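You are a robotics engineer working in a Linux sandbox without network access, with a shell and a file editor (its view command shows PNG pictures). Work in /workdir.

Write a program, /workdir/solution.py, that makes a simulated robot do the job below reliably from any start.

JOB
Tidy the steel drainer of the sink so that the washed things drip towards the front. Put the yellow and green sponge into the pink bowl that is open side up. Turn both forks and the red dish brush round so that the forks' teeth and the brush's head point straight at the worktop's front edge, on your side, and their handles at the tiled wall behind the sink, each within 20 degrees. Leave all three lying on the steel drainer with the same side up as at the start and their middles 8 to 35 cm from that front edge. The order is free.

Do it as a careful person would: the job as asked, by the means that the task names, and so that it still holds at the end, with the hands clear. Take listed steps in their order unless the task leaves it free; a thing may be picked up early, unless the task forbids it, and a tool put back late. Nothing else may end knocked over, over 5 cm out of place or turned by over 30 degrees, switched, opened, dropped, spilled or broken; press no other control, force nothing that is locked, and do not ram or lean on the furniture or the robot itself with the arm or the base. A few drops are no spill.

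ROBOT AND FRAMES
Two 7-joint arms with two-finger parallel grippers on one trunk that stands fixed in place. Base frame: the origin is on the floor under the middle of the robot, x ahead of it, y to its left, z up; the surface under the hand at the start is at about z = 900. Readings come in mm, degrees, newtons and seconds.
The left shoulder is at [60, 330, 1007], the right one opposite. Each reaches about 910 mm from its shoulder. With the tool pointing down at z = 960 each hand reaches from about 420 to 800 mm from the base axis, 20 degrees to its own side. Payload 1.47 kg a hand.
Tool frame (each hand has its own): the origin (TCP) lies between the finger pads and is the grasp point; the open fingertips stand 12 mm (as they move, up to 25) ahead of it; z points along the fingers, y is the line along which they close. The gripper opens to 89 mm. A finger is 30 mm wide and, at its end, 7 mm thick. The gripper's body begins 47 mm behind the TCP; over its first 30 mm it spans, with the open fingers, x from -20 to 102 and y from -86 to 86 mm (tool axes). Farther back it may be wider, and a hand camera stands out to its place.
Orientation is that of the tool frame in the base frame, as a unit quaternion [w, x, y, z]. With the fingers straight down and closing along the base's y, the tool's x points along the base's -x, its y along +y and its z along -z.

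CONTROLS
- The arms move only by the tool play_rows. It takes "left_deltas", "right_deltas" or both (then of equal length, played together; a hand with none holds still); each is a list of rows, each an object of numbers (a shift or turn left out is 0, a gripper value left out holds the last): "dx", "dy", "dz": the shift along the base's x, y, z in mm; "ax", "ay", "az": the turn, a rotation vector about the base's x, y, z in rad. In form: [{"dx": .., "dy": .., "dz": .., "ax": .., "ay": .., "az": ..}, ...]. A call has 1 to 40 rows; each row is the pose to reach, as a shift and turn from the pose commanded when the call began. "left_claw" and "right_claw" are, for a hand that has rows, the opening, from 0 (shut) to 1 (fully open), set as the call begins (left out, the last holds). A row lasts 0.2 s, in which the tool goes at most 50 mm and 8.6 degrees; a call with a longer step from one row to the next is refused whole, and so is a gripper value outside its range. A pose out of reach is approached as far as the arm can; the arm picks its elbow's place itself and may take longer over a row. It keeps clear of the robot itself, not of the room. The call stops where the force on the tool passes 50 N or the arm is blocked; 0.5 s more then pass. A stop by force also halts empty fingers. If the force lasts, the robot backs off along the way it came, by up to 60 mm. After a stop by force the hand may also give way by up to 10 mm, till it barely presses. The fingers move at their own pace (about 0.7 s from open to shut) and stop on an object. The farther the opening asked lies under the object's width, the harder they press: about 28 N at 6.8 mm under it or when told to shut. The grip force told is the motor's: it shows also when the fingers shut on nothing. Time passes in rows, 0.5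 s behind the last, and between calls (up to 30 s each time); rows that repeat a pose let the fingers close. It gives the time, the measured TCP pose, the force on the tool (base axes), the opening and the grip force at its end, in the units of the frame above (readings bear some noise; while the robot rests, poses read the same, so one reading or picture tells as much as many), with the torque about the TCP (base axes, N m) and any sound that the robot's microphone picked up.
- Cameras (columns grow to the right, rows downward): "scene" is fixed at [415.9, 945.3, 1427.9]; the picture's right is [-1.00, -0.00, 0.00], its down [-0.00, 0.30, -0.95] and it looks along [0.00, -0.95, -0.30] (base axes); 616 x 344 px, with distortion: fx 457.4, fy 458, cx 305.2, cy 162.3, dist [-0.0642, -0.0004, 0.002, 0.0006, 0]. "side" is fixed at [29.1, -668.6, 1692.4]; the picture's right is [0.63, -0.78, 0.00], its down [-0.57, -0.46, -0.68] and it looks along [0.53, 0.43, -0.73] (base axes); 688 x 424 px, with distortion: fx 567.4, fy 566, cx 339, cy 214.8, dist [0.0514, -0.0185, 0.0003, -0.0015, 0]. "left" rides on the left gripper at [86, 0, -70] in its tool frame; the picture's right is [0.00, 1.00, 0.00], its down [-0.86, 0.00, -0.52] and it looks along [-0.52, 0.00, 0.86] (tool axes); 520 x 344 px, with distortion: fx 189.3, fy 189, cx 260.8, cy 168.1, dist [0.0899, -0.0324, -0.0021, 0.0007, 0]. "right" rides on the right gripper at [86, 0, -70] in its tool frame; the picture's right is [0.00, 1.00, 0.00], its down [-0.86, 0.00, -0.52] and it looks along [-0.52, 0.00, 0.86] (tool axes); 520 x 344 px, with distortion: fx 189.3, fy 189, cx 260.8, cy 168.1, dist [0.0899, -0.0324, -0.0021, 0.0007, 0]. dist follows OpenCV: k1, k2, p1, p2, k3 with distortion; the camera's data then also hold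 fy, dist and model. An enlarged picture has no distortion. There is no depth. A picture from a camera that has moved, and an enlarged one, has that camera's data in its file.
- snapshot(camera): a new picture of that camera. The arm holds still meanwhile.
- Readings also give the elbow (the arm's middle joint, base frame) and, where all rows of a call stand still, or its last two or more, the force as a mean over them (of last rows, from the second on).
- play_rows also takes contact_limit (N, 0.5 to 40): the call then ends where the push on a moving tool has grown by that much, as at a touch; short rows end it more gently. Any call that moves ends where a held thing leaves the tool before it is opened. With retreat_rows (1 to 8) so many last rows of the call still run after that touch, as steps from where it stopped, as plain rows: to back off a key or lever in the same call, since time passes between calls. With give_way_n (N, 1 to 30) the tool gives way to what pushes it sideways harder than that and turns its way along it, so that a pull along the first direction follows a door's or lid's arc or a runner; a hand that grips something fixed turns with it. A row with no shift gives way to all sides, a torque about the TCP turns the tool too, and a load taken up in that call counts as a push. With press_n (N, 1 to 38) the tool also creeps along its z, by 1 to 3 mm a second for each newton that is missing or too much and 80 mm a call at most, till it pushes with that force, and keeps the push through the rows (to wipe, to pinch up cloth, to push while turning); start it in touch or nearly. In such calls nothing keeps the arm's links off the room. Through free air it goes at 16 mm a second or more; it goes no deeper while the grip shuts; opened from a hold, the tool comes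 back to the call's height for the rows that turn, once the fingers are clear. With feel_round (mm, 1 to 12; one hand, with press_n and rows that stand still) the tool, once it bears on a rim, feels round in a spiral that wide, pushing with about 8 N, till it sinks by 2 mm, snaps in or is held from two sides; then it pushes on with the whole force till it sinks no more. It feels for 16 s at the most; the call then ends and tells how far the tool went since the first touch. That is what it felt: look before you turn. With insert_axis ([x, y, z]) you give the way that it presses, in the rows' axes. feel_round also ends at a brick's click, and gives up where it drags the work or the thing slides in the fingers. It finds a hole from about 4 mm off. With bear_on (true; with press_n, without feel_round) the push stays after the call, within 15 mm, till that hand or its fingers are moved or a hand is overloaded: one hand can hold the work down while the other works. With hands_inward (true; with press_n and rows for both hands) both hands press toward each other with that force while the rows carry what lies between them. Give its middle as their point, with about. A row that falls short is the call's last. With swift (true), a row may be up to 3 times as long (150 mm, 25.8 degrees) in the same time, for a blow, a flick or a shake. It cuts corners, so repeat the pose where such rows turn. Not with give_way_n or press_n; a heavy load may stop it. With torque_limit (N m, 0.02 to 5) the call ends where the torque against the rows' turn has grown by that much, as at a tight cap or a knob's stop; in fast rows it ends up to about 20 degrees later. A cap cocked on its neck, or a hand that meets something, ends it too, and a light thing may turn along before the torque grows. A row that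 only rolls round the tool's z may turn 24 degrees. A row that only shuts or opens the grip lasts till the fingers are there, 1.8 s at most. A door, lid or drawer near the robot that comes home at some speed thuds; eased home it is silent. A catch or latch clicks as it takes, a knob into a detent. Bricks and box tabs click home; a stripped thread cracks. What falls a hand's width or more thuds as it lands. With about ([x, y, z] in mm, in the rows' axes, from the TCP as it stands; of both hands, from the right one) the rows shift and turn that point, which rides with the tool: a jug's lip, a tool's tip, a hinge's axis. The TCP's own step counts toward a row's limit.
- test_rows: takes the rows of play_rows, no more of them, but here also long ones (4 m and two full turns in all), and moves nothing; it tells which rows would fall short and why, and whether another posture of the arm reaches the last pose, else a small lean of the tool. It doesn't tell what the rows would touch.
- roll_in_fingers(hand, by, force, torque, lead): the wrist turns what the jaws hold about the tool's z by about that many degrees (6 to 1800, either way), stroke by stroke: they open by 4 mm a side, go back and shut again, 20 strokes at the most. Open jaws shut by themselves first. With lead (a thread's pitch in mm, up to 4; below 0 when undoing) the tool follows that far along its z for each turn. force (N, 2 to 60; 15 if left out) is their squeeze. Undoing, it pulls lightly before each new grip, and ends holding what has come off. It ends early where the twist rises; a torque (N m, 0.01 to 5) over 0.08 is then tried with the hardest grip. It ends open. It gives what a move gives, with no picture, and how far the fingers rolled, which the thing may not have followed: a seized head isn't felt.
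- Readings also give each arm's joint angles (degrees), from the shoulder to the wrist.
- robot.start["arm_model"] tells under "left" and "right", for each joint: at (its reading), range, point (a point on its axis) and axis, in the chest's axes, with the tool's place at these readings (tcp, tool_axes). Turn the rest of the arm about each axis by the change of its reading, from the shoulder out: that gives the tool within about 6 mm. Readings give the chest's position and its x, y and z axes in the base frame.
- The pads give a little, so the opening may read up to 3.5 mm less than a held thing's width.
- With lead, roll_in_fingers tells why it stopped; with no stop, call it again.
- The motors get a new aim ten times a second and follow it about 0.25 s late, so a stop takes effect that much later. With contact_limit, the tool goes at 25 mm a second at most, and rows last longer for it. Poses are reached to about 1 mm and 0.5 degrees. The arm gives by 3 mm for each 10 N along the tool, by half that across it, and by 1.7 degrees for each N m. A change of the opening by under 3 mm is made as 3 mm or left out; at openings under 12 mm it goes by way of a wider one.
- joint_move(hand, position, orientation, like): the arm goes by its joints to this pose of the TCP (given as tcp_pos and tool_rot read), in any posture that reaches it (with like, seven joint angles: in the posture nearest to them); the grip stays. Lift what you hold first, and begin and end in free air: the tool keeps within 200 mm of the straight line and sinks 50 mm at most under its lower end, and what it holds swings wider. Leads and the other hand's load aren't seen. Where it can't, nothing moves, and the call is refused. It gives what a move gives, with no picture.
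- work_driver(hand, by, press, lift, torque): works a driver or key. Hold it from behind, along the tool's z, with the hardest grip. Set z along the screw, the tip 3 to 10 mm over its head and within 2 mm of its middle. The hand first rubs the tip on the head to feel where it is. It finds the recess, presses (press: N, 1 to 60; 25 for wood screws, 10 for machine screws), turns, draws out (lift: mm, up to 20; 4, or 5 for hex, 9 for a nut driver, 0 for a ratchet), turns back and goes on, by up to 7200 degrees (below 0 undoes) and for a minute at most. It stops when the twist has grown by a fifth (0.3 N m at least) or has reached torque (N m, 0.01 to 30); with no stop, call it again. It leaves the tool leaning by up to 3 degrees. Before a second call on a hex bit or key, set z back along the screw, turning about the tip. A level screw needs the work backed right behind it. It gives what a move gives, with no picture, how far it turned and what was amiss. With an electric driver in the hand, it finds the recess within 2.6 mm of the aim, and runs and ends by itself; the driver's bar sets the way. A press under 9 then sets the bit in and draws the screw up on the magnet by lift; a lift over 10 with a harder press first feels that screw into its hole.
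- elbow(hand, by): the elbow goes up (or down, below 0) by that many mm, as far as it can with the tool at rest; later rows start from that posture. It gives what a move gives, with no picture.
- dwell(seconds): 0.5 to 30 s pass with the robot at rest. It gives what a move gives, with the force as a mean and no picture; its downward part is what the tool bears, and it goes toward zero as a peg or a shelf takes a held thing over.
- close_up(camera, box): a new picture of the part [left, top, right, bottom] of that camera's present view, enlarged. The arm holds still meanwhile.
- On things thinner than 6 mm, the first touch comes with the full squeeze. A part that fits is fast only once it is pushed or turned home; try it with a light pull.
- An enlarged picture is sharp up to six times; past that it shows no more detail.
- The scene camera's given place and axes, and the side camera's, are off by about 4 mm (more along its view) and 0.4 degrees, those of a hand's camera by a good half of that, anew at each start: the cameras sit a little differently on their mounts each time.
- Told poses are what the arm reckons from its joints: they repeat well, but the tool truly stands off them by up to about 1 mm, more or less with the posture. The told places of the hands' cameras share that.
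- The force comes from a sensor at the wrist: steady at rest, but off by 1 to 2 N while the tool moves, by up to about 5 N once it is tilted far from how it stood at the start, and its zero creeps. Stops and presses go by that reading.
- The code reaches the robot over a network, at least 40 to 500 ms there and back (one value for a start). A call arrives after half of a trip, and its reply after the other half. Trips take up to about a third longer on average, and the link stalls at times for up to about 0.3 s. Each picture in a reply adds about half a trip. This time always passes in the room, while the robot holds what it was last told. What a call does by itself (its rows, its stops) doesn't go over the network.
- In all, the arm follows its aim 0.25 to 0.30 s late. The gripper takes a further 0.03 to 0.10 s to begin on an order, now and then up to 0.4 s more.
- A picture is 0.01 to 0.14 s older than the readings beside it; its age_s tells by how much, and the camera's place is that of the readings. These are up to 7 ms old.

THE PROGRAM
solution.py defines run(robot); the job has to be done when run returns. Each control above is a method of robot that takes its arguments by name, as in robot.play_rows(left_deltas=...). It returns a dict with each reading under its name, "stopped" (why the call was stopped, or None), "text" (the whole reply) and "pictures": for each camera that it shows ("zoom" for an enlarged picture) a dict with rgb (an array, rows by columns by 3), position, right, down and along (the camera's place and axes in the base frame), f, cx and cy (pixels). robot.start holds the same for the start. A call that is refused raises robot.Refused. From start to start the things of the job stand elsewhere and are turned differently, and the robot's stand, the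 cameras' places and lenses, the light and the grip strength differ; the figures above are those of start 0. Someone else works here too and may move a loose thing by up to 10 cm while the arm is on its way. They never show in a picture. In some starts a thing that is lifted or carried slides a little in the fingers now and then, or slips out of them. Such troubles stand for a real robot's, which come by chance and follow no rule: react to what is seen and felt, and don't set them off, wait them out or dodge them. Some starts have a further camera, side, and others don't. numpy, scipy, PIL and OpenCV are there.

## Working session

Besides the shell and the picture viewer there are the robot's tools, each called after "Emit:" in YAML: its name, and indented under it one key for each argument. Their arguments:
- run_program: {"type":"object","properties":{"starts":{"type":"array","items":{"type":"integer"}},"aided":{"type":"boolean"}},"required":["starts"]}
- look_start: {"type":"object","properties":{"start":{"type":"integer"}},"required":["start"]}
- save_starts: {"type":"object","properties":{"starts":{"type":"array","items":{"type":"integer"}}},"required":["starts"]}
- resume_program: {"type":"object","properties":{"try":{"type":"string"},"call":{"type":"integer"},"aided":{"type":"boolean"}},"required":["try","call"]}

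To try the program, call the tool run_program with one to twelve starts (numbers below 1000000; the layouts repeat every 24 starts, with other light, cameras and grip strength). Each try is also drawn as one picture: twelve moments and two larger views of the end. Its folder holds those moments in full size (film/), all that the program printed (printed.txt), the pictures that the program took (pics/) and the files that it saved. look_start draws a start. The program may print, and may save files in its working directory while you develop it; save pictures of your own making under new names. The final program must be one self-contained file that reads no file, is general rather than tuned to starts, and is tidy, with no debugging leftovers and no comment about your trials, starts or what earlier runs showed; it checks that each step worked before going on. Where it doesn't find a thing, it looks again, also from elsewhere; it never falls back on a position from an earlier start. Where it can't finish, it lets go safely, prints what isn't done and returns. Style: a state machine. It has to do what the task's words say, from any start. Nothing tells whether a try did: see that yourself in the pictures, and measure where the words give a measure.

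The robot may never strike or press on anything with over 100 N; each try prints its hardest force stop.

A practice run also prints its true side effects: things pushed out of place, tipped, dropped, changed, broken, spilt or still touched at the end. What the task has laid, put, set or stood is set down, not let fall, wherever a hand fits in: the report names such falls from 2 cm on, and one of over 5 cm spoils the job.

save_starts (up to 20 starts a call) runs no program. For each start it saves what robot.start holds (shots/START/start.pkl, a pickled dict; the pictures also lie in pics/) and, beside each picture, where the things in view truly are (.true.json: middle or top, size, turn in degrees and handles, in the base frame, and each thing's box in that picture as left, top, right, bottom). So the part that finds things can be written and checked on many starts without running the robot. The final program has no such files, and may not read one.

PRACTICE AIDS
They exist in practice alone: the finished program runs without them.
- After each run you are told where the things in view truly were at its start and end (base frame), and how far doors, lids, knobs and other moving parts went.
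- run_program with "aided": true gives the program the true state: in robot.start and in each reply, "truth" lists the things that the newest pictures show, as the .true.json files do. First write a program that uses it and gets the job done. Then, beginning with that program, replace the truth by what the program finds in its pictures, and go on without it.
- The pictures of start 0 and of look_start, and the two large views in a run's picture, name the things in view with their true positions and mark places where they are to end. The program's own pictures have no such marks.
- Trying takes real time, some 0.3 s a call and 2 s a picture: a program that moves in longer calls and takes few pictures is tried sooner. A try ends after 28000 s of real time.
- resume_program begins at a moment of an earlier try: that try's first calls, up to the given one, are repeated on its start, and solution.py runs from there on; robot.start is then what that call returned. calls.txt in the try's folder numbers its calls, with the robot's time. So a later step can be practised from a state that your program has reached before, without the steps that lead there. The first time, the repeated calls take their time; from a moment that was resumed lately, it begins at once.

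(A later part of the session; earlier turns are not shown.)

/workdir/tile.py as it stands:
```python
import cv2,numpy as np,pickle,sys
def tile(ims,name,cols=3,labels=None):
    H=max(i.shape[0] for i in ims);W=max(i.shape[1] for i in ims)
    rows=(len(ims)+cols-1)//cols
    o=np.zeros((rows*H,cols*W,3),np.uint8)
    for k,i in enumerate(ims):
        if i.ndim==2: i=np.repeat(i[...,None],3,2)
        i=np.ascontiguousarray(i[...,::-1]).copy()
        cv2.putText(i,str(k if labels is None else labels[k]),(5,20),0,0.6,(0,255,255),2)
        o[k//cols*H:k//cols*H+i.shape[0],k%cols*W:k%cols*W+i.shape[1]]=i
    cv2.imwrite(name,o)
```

Emit:
run_program:
  starts: [408,409,410,411,412,413,414,415,416,417,418,419]

```text
start 408: the program ran to its end; ended at 204 s after 123 calls; force stops 0; side effects: none; picture: runs/020_start408/film.png
truly, at the start (base frame, mm): sponge middle [335.0, -217.0, 918.0]; mixing bowl middle [715.0, -335.0, 941.0], turned -163.0 degrees; fork middle [425.0, -135.0, 906.0], turned -90.0 degrees; steel drainer top [500.0, -270.0, 902.0], turned -90.0 degrees; fork middle [415.0, -300.0, 906.0], turned -90.0 degrees; dish brush middle [394.0, -380.0, 921.0], turned 0.0 degrees; dish soap bottle middle [504.0, -490.0, 1000.0], turned -90.0 degrees
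truly, at the end (base frame, mm): sponge middle [712.0, -335.0, 940.0]; mixing bowl middle [715.0, -335.0, 941.0], turned -162.0 degrees; fork middle [492.0, -168.0, 906.0], turned 91.0 degrees; steel drainer top [500.0, -270.0, 902.0], turned -90.0 degrees; fork middle [492.0, -238.0, 906.0], turned 90.0 degrees; dish brush middle [463.0, -350.0, 922.0], turned -179.0 degrees; plug middle [804.0, -20.0, 918.0], turned -90.0 degrees; filter tap lever middle [849.0, -156.0, 985.0], turned to -0.0 degrees (shut 0.0, open 60.0); kitchen sink tap spout middle [732.0, 392.0, 1174.0], turned to 0.0 degrees (shut 0.0, open 60.0); water bottle middle [826.0, 160.0, 1045.0], turned -90.0 degrees; dish soap bottle middle [504.0, -490.0, 1000.0], turned -90.0 degrees
truly, parts that move: kitchen sink tap spout turns from 0 (shut) to 60 (open) degrees: 0 at the start, 0 to 0 on the way, 0 at the end; filter tap lever turns from 0 (shut) to 60 (open) degrees: -0 at the start, -0 to -0 on the way, -0 at the end; worktop lamp switch turns from -7 (shut) to 7 (open) degrees: 7 at the start, 7 to 7 on the way, 7 at the end; pan cupboard door turns from 0 (shut) to 100 (open) degrees: 0 at the start, 0 to 0 on the way, 0 at the end
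The drainer is tidy.

start 409: the program ran to its end; ended at 202 s after 130 calls; force stops 0; side effects: none; picture: runs/020_start409/film.png
truly, at the start (base frame, mm): sponge middle [390.0, -264.0, 918.0]; mixing bowl middle [719.0, -459.0, 941.0], turned -176.0 degrees; fork middle [362.0, -185.0, 906.0], turned -90.0 degrees; steel drainer top [450.0, -320.0, 902.0], turned -90.0 degrees; fork middle [352.0, -350.0, 906.0], turned -90.0 degrees; dish brush middle [357.0, -439.0, 921.0], turned -14.0 degrees; dish soap bottle middle [441.0, -540.0, 1000.0], turned -90.0 degrees
truly, at the end (base frame, mm): sponge middle [724.0, -456.0, 939.0]; mixing bowl middle [719.0, -459.0, 941.0], turned -176.0 degrees; fork middle [437.0, -215.0, 906.0], turned 90.0 degrees; steel drainer top [450.0, -320.0, 902.0], turned -90.0 degrees; fork middle [437.0, -284.0, 906.0], turned 90.0 degrees; dish brush middle [441.0, -385.0, 922.0], turned 179.0 degrees; kitchen sink tap spout middle [682.0, 342.0, 1174.0], turned to 0.0 degrees (shut 0.0, open 60.0); plug middle [754.0, -70.0, 918.0], turned -90.0 degrees; filter tap lever middle [799.0, -206.0, 985.0], turned to -0.0 degrees (shut 0.0, open 60.0); water bottle middle [776.0, 110.0, 1045.0], turned -90.0 degrees; dish soap bottle middle [441.0, -540.0, 1000.0], turned -90.0 degrees
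truly, parts that move: kitchen sink tap spout turns from 0 (shut) to 60 (open) degrees: 0 at the start, 0 to 0 on the way, 0 at the end; filter tap lever turns from 0 (shut) to 60 (open) degrees: -0 at the start, -0 to -0 on the way, -0 at the end; worktop lamp switch turns from -7 (shut) to 7 (open) degrees: 7 at the start, 7 to 7 on the way, 7 at the end; pan cupboard door turns from 0 (shut) to 100 (open) degrees: 0 at the start, 0 to 0 on the way, 0 at the end
The drainer is tidy.

start 410: the program ran to its end; ended at 181 s after 116 calls; force stops 0; side effects: none; picture: runs/020_start410/film.png
truly, at the start (base frame, mm): sponge middle [399.0, -179.0, 918.0]; mixing bowl middle [759.0, -412.0, 941.0], turned -91.0 degrees; fork middle [559.0, -171.0, 907.0], turned 0.0 degrees; steel drainer top [550.0, -270.0, 902.0], turned -90.0 degrees; fork middle [522.0, -300.0, 906.0], turned -90.0 degrees; dish brush middle [501.0, -380.0, 922.0], turned 0.0 degrees; dish soap bottle middle [611.0, -490.0, 1000.0], turned -90.0 degrees
truly, at the end (base frame, mm): sponge middle [774.0, -410.0, 939.0]; mixing bowl middle [759.0, -412.0, 941.0], turned -91.0 degrees; fork middle [546.0, -164.0, 906.0], turned 90.0 degrees; steel drainer top [550.0, -270.0, 902.0], turned -90.0 degrees; fork middle [548.0, -234.0, 906.0], turned 90.0 degrees; dish brush middle [547.0, -304.0, 922.0], turned 179.0 degrees; plug middle [854.0, -20.0, 918.0], turned -90.0 degrees; filter tap lever middle [899.0, -156.0, 985.0], turned to -0.0 degrees (shut 0.0, open 60.0); water bottle middle [876.0, 160.0, 1045.0], turned -90.0 degrees; dish soap bottle middle [611.0, -490.0, 1000.0], turned -90.0 degrees
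truly, parts that move: filter tap lever turns from 0 (shut) to 60 (open) degrees: -0 at the start, -0 to -0 on the way, -0 at the end; worktop lamp switch turns from -7 (shut) to 7 (open) degrees: 7 at the start, 7 to 7 on the way, 7 at the end
The drainer is tidy.

start 411: the program ran to its end; ended at 198 s after 122 calls; force stops 0; side effects: none; picture: runs/020_start411/film.png
truly, at the start (base frame, mm): sponge middle [358.0, -254.0, 918.0]; mixing bowl middle [720.0, -175.0, 941.0], turned -88.0 degrees; fork middle [502.0, -124.0, 906.0], turned -98.0 degrees; steel drainer top [500.0, -270.0, 902.0], turned -90.0 degrees; fork middle [515.0, -351.0, 906.0], turned -92.0 degrees; dish brush middle [452.0, -418.0, 922.0], turned -7.0 degrees; dish soap bottle middle [590.0, -531.0, 1000.0], turned -90.0 degrees
truly, at the end (base frame, mm): sponge middle [730.0, -178.0, 939.0]; mixing bowl middle [720.0, -175.0, 941.0], turned -88.0 degrees; fork middle [486.0, -168.0, 906.0], turned 91.0 degrees; steel drainer top [500.0, -270.0, 902.0], turned -90.0 degrees; fork middle [488.0, -239.0, 906.0], turned 90.0 degrees; dish brush middle [488.0, -349.0, 922.0], turned -179.0 degrees; plug middle [804.0, -20.0, 918.0], turned -90.0 degrees; filter tap lever middle [849.0, -156.0, 985.0], turned to -0.0 degrees (shut 0.0, open 60.0); water bottle middle [826.0, 160.0, 1045.0], turned -90.0 degrees
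truly, parts that move: filter tap lever turns from 0 (shut) to 60 (open) degrees: -0 at the start, -0 to -0 on the way, -0 at the end; pan cupboard door turns from 0 (shut) to 100 (open) degrees: 0 at the start, 0 to 0 on the way, 0 at the end
The drainer is tidy.

start 412: the program ran to its end; ended at 232 s after 130 calls; force stops 0; side effects: none; picture: runs/020_start412/film.png
truly, at the start (base frame, mm): sponge middle [286.0, -271.0, 918.0]; mixing bowl middle [759.0, -367.0, 941.0], turned 95.0 degrees; fork middle [362.0, -177.0, 906.0], turned -91.0 degrees; steel drainer top [450.0, -320.0, 902.0], turned -90.0 degrees; fork middle [371.0, -350.0, 906.0], turned -90.0 degrees; dish brush middle [350.0, -430.0, 921.0], turned 0.0 degrees; dish soap bottle middle [460.0, -540.0, 1000.0], turned -90.0 degrees; water bottle middle [776.0, 110.0, 1045.0], turned -90.0 degrees; plug middle [754.0, -70.0, 918.0], turned -90.0 degrees
truly, at the end (base frame, mm): sponge middle [757.0, -371.0, 940.0]; mixing bowl middle [759.0, -367.0, 941.0], turned 95.0 degrees; fork middle [439.0, -216.0, 906.0], turned 90.0 degrees; steel drainer top [450.0, -320.0, 902.0], turned -90.0 degrees; fork middle [439.0, -286.0, 906.0], turned 90.0 degrees; dish brush middle [446.0, -387.0, 922.0], turned -180.0 degrees; kitchen sink tap spout middle [682.0, 342.0, 1174.0], turned to 0.0 degrees (shut 0.0, open 60.0); plug middle [754.0, -70.0, 918.0], turned -90.0 degrees; filter tap lever middle [799.0, -206.0, 985.0], turned to -0.0 degrees (shut 0.0, open 60.0); water bottle middle [776.0, 110.0, 1045.0], turned -90.0 degrees; dish soap bottle middle [460.0, -540.0, 1000.0], turned -90.0 degrees
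truly, parts that move: kitchen sink tap spout turns from 0 (shut) to 60 (open) degrees: 0 at the start, 0 to 0 on the way, 0 at the end; filter tap lever turns from 0 (shut) to 60 (open) degrees: -0 at the start, -0 to -0 on the way, -0 at the end; worktop lamp switch turns from -7 (shut) to 7 (open) degrees: 7 at the start, 7 to 7 on the way, 7 at the end; pan cupboard door turns from 0 (shut) to 100 (open) degrees: 0 at the start, 0 to 0 on the way, 0 at the end
The drainer is tidy.

start 413: the program ran to its end; ended at 198 s after 122 calls; force stops 0; side effects: none; picture: runs/020_start413/film.png
truly, at the start (base frame, mm): sponge middle [612.0, -255.0, 918.0]; mixing bowl middle [798.0, -466.0, 940.0], turned 26.0 degrees; fork middle [522.0, -153.0, 906.0], turned -73.0 degrees; steel drainer top [500.0, -270.0, 902.0], turned -90.0 degrees; fork middle [501.0, -367.0, 906.0], turned -90.0 degrees; dish brush middle [480.0, -448.0, 920.0], turned 0.0 degrees; dish soap bottle middle [590.0, -557.0, 1000.0], turned -90.0 degrees
truly, at the end (base frame, mm): sponge middle [806.0, -463.0, 938.0]; mixing bowl middle [798.0, -464.0, 940.0], turned 26.0 degrees; fork middle [488.0, -158.0, 906.0], turned 90.0 degrees; steel drainer top [500.0, -270.0, 902.0], turned -90.0 degrees; fork middle [488.0, -228.0, 906.0], turned 89.0 degrees; dish brush middle [490.0, -352.0, 922.0], turned -179.0 degrees; plug middle [804.0, -20.0, 918.0], turned -90.0 degrees; filter tap lever middle [849.0, -156.0, 985.0], turned to -0.0 degrees (shut 0.0, open 60.0); kitchen sink tap spout middle [732.0, 392.0, 1174.0], turned to 0.0 degrees (shut 0.0, open 60.0); water bottle middle [826.0, 160.0, 1045.0], turned -90.0 degrees
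truly, parts that move: kitchen sink tap spout turns from 0 (shut) to 60 (open) degrees: 0 at the start, 0 to 0 on the way, 0 at the end; filter tap lever turns from 0 (shut) to 60 (open) degrees: -0 at the start, -0 to -0 on the way, -0 at the end; worktop lamp switch turns from -7 (shut) to 7 (open) degrees: 7 at the start, 7 to 7 on the way, 7 at the end
The drainer is tidy.

start 414: the program ran to its end; ended at 213 s after 121 calls; force stops 0; side effects: none; picture: runs/020_start414/film.png
truly, at the start (base frame, mm): sponge middle [455.0, -207.0, 918.0]; mixing bowl middle [709.0, -292.0, 941.0], turned 53.0 degrees; fork middle [453.0, -135.0, 906.0], turned -90.0 degrees; steel drainer top [500.0, -270.0, 902.0], turned -90.0 degrees; fork middle [443.0, -300.0, 906.0], turned -90.0 degrees; dish brush middle [422.0, -380.0, 921.0], turned 0.0 degrees; dish soap bottle middle [532.0, -490.0, 1000.0], turned -90.0 degrees
truly, at the end (base frame, mm): sponge middle [710.0, -292.0, 940.0]; mixing bowl middle [709.0, -292.0, 941.0], turned 53.0 degrees; fork middle [497.0, -161.0, 906.0], turned 90.0 degrees; steel drainer top [500.0, -270.0, 902.0], turned -90.0 degrees; fork middle [496.0, -231.0, 906.0], turned 90.0 degrees; dish brush middle [475.0, -351.0, 922.0], turned 180.0 degrees; plug middle [804.0, -20.0, 918.0], turned -90.0 degrees; filter tap lever middle [849.0, -156.0, 985.0], turned to -0.0 degrees (shut 0.0, open 60.0); kitchen sink tap spout middle [732.0, 392.0, 1174.0], turned to 0.0 degrees (shut 0.0, open 60.0); water bottle middle [826.0, 160.0, 1045.0], turned -90.0 degrees; dish soap bottle middle [532.0, -490.0, 1000.0], turned -90.0 degrees
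truly, parts that move: kitchen sink tap spout turns from 0 (shut) to 60 (open) degrees: 0 at the start, 0 to 0 on the way, 0 at the end; filter tap lever turns from 0 (shut) to 60 (open) degrees: -0 at the start, -0 to -0 on the way, -0 at the end; worktop lamp switch turns from -7 (shut) to 7 (open) degrees: 7 at the start, 7 to 7 on the way, 7 at the end
The drainer is tidy.

start 415: the program ran to its end; ended at 218 s after 122 calls; force stops 0; side effects: none; picture: runs/020_start415/film.png
truly, at the start (base frame, mm): sponge middle [589.0, -216.0, 918.0]; mixing bowl middle [764.0, -411.0, 941.0], turned -50.0 degrees; fork middle [484.0, -119.0, 907.0], turned -82.0 degrees; steel drainer top [500.0, -270.0, 902.0], turned -90.0 degrees; fork middle [443.0, -353.0, 906.0], turned -90.0 degrees; dish brush middle [480.0, -403.0, 922.0], turned 0.0 degrees; dish soap bottle middle [590.0, -513.0, 1000.0], turned -90.0 degrees
truly, at the end (base frame, mm): sponge middle [779.0, -409.0, 938.0]; mixing bowl middle [764.0, -411.0, 941.0], turned -49.0 degrees; fork middle [492.0, -163.0, 906.0], turned 90.0 degrees; steel drainer top [500.0, -270.0, 902.0], turned -90.0 degrees; fork middle [491.0, -233.0, 906.0], turned 89.0 degrees; dish brush middle [496.0, -354.0, 922.0], turned 179.0 degrees; plug middle [804.0, -20.0, 918.0], turned -90.0 degrees; filter tap lever middle [849.0, -156.0, 985.0], turned to -0.0 degrees (shut 0.0, open 60.0); kitchen sink tap spout middle [732.0, 392.0, 1174.0], turned to 0.0 degrees (shut 0.0, open 60.0); water bottle middle [826.0, 160.0, 1045.0], turned -90.0 degrees
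truly, parts that move: kitchen sink tap spout turns from 0 (shut) to 60 (open) degrees: 0 at the start, 0 to 0 on the way, 0 at the end; filter tap lever turns from 0 (shut) to 60 (open) degrees: -0 at the start, -0 to -0 on the way, -0 at the end; worktop lamp switch turns from -7 (shut) to 7 (open) degrees: 7 at the start, 7 to 7 on the way, 7 at the end; pan cupboard door turns from 0 (shut) to 100 (open) degrees: 0 at the start, 0 to 0 on the way, 0 at the end
The drainer is tidy.

start 416: the program ran to its end; ended at 230 s after 145 calls; force stops 0; side effects: none; picture: runs/020_start416/film.png
truly, at the start (base frame, mm): sponge middle [403.0, -186.0, 918.0]; mixing bowl middle [781.0, -236.0, 941.0], turned 104.0 degrees; fork middle [582.0, -182.0, 907.0], turned -168.0 degrees; steel drainer top [550.0, -270.0, 902.0], turned -90.0 degrees; fork middle [551.0, -348.0, 906.0], turned -90.0 degrees; dish brush middle [530.0, -428.0, 922.0], turned 0.0 degrees; dish soap bottle middle [640.0, -538.0, 1000.0], turned -90.0 degrees
truly, at the end (base frame, mm): sponge middle [797.0, -235.0, 939.0]; mixing bowl middle [781.0, -236.0, 941.0], turned 104.0 degrees; fork middle [543.0, -162.0, 906.0], turned 90.0 degrees; steel drainer top [550.0, -270.0, 902.0], turned -90.0 degrees; fork middle [542.0, -232.0, 906.0], turned 90.0 degrees; dish brush middle [543.0, -353.0, 922.0], turned 179.0 degrees; plug middle [854.0, -20.0, 918.0], turned -90.0 degrees; filter tap lever middle [899.0, -156.0, 985.0], turned to -0.0 degrees (shut 0.0, open 60.0); water bottle middle [876.0, 160.0, 1045.0], turned -90.0 degrees
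truly, parts that move: filter tap lever turns from 0 (shut) to 60 (open) degrees: -0 at the start, -0 to -0 on the way, -0 at the end
CARRY: stopped in row 5 (right hand): the held thing left the tool; the commanded pose is now the measured one
The drainer is tidy.

start 417: the program ran to its end; ended at 205 s after 130 calls; force stops 0; side effects: none; picture: runs/020_start417/film.png
truly, at the start (base frame, mm): sponge middle [460.0, -272.0, 918.0]; mixing bowl middle [665.0, -461.0, 941.0], turned -9.0 degrees; fork middle [422.0, -185.0, 906.0], turned -90.0 degrees; steel drainer top [450.0, -320.0, 902.0], turned -90.0 degrees; fork middle [412.0, -350.0, 906.0], turned -90.0 degrees; dish brush middle [353.0, -431.0, 921.0], turned 15.0 degrees; dish soap bottle middle [501.0, -540.0, 1000.0], turned -90.0 degrees; water bottle middle [776.0, 110.0, 1045.0], turned -90.0 degrees
truly, at the end (base frame, mm): sponge middle [663.0, -458.0, 939.0]; mixing bowl middle [665.0, -461.0, 941.0], turned -9.0 degrees; fork middle [444.0, -216.0, 906.0], turned 90.0 degrees; steel drainer top [450.0, -320.0, 902.0], turned -90.0 degrees; fork middle [444.0, -286.0, 906.0], turned 90.0 degrees; dish brush middle [436.0, -377.0, 922.0], turned 180.0 degrees; kitchen sink tap spout middle [682.0, 342.0, 1174.0], turned to 0.0 degrees (shut 0.0, open 60.0); plug middle [754.0, -70.0, 918.0], turned -90.0 degrees; filter tap lever middle [799.0, -206.0, 985.0], turned to -0.0 degrees (shut 0.0, open 60.0); water bottle middle [776.0, 110.0, 1045.0], turned -90.0 degrees; dish soap bottle middle [501.0, -540.0, 1000.0], turned -90.0 degrees
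truly, parts that move: kitchen sink tap spout turns from 0 (shut) to 60 (open) degrees: 0 at the start, 0 to 0 on the way, 0 at the end; filter tap lever turns from 0 (shut) to 60 (open) degrees: -0 at the start, -0 to -0 on the way, -0 at the end; worktop lamp switch turns from -7 (shut) to 7 (open) degrees: 7 at the start, 7 to 7 on the way, 7 at the end
The drainer is tidy.

start 418: the program ran to its end; ended at 209 s after 140 calls; force stops 0; side effects: none; picture: runs/020_start418/film.png
truly, at the start (base frame, mm): sponge middle [457.0, -242.0, 918.0]; mixing bowl middle [804.0, -324.0, 941.0], turned 70.0 degrees; fork middle [511.0, -156.0, 906.0], turned -90.0 degrees; steel drainer top [500.0, -270.0, 902.0], turned -90.0 degrees; fork middle [501.0, -321.0, 906.0], turned -90.0 degrees; dish brush middle [480.0, -401.0, 922.0], turned 0.0 degrees; dish soap bottle middle [590.0, -511.0, 1000.0], turned -90.0 degrees
truly, at the end (base frame, mm): sponge middle [823.0, -323.0, 941.0]; mixing bowl middle [804.0, -324.0, 941.0], turned 70.0 degrees; fork middle [492.0, -159.0, 906.0], turned 89.0 degrees; steel drainer top [500.0, -270.0, 902.0], turned -90.0 degrees; fork middle [492.0, -229.0, 906.0], turned 89.0 degrees; dish brush middle [492.0, -339.0, 922.0], turned 179.0 degrees; plug middle [804.0, -20.0, 918.0], turned -90.0 degrees; filter tap lever middle [849.0, -156.0, 985.0], turned to -0.0 degrees (shut 0.0, open 60.0); kitchen sink tap spout middle [732.0, 392.0, 1174.0], turned to 0.0 degrees (shut 0.0, open 60.0); water bottle middle [826.0, 160.0, 1045.0], turned -90.0 degrees
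truly, parts that move: kitchen sink tap spout turns from 0 (shut) to 60 (open) degrees: 0 at the start, 0 to 0 on the way, 0 at the end; filter tap lever turns from 0 (shut) to 60 (open) degrees: -0 at the start, -0 to -0 on the way, -0 at the end; worktop lamp switch turns from -7 (shut) to 7 (open) degrees: 7 at the start, 7 to 7 on the way, 7 at the end
The drainer is tidy.

start 419: the program ran to its end; ended at 194 s after 120 calls; force stops 0; side effects: none; picture: runs/020_start419/film.png
truly, at the start (base frame, mm): sponge middle [399.0, -185.0, 918.0]; mixing bowl middle [845.0, -317.0, 941.0], turned -29.0 degrees; fork middle [561.0, -174.0, 906.0], turned -90.0 degrees; steel drainer top [550.0, -270.0, 902.0], turned -90.0 degrees; fork middle [557.0, -288.0, 906.0], turned -57.0 degrees; dish brush middle [530.0, -419.0, 922.0], turned 0.0 degrees
truly, at the end (base frame, mm): sponge middle [870.0, -317.0, 945.0]; mixing bowl middle [845.0, -317.0, 941.0], turned -29.0 degrees; fork middle [540.0, -166.0, 906.0], turned 91.0 degrees; steel drainer top [550.0, -270.0, 902.0], turned -90.0 degrees; fork middle [541.0, -236.0, 906.0], turned 90.0 degrees; dish brush middle [543.0, -347.0, 922.0], turned 180.0 degrees; plug middle [854.0, -20.0, 918.0], turned -90.0 degrees; filter tap lever middle [899.0, -156.0, 985.0], turned to -0.0 degrees (shut 0.0, open 60.0); water bottle middle [876.0, 160.0, 1045.0], turned -90.0 degrees
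truly, parts that move: filter tap lever turns from 0 (shut) to 60 (open) degrees: -0 at the start, -0 to -0 on the way, -0 at the end; worktop lamp switch turns from -7 (shut) to 7 (open) degrees: 7 at the start, 7 to 7 on the way, 7 at the end
The drainer is tidy.
```

View /workdir/runs/020_start416/film.png

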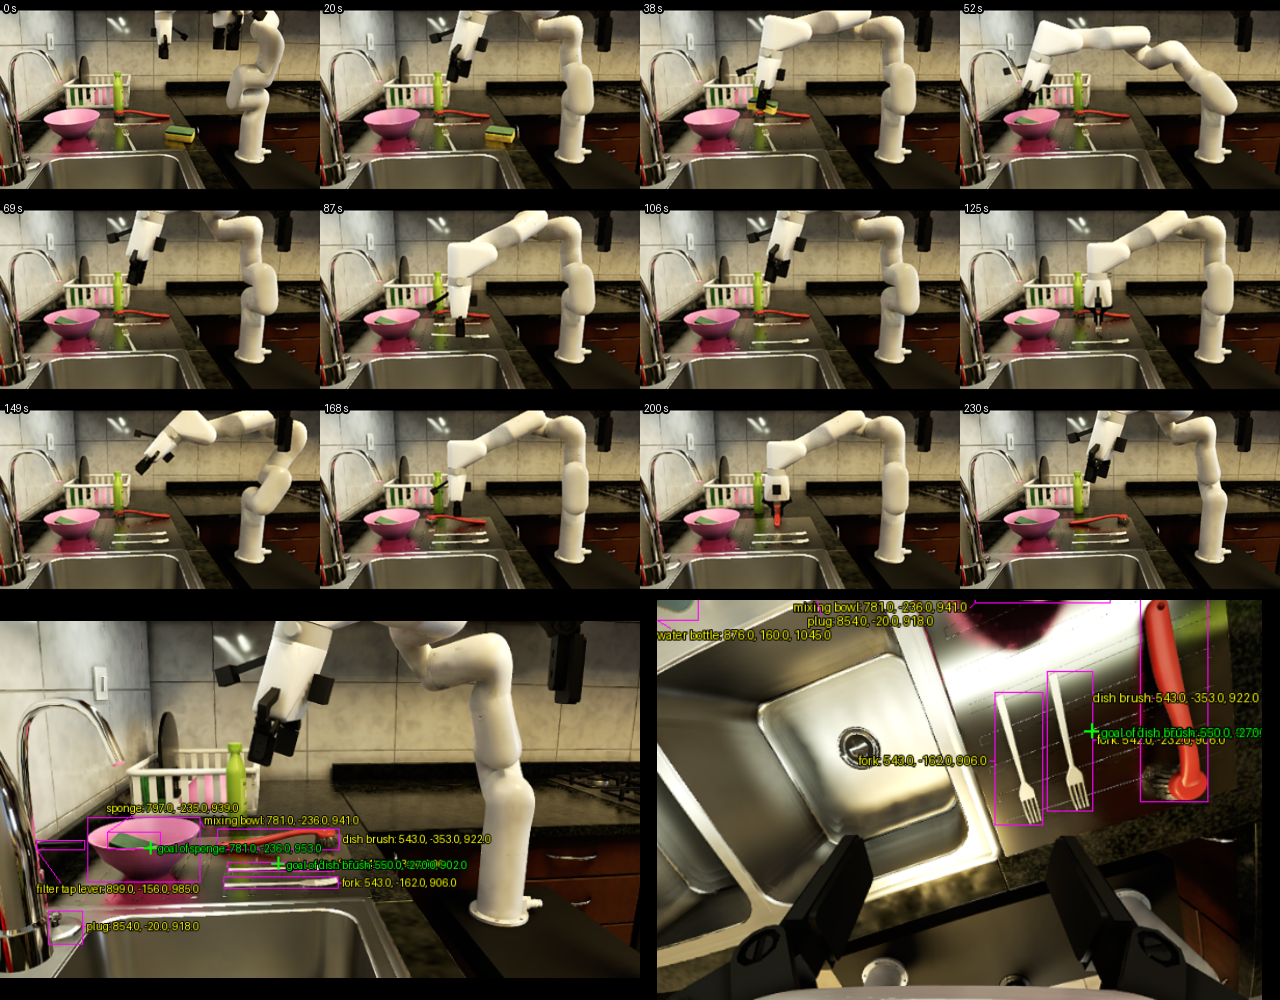

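```bash
cd /workdir && cat > ends.py <<'E'
import glob,sys,cv2
from tile import tile
ims=[];labs=[]
for d in sorted(glob.glob(f'runs/{sys.argv[1]}_*')):
    fs=sorted(f for f in glob.glob(d+'/pics/*.png') if 'left' in f or 'right' in f)
    im=cv2.imread(fs[-2])[...,::-1]
    ims.append(cv2.resize(im,(390,258)));labs.append(d[-3:])
tile(ims,'view/ends.png',4,labs)
E
python3 ends.py 020; ls runs/020_start416/pics | tr '\n' ' '; sed -n 104,122p runs/020_start416/calls.txt | cut -c1-160
```

```text
000_left.json 000_left.png 000_right.json 000_right.png 000_scene.json 000_scene.png 000_side.json 000_side.png 006_right.json 006_right.png 009_right.json 009_right.png 012_right.json 012_right.png 015_right.json 015_right.png 019_right.json 019_right.png 022_right.json 022_right.png 030_right.json 030_right.png 037_right.json 037_right.png 042_right.json 042_right.png 044_right.json 044_right.png 047_right.json 047_right.png 050_right.json 050_right.png 057_right.json 057_right.png 061_right.json 061_right.png 075_right.json 075_right.png 078_right.json 078_right.png 081_right.json 081_right.png 084_right.json 084_right.png 089_right.json 089_right.png 093_right.json 093_right.png 109_right.json 109_right.png 111_right.json 111_right.png 115_right.json 115_right.png 117_right.json 117_right.png 121_right.json 121_right.png 124_right.json 124_right.png 135_right.json 135_right.png 138_right.json 138_right.png 141_right.json 141_right.png 143_right.json 143_right.png 147_right.json 147_right.png 150_right.json 150_right.png 165_right.json 165_right.png 169_right.json 169_right.png 172_right.json 172_right.png 175_right.json 175_right.png 104 169.6 s play_rows
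105 170.5 s play_rows
106 171.6 s play_rows
107 173.6 s play_rows
108 174.8 s elbow
109 176.1 s play_rows
110 176.2 s snapshot
111 178.0 s play_rows
112 178.2 s snapshot
113 179.9 s play_rows
114 180.9 s elbow
115 181.1 s snapshot
116 183.1 s play_rows
117 183.2 s snapshot
118 186.5 s play_rows
119 189.0 s play_rows
120 189.2 s snapshot
121 191.0 s play_rows
122 193.7 s play_rows
```

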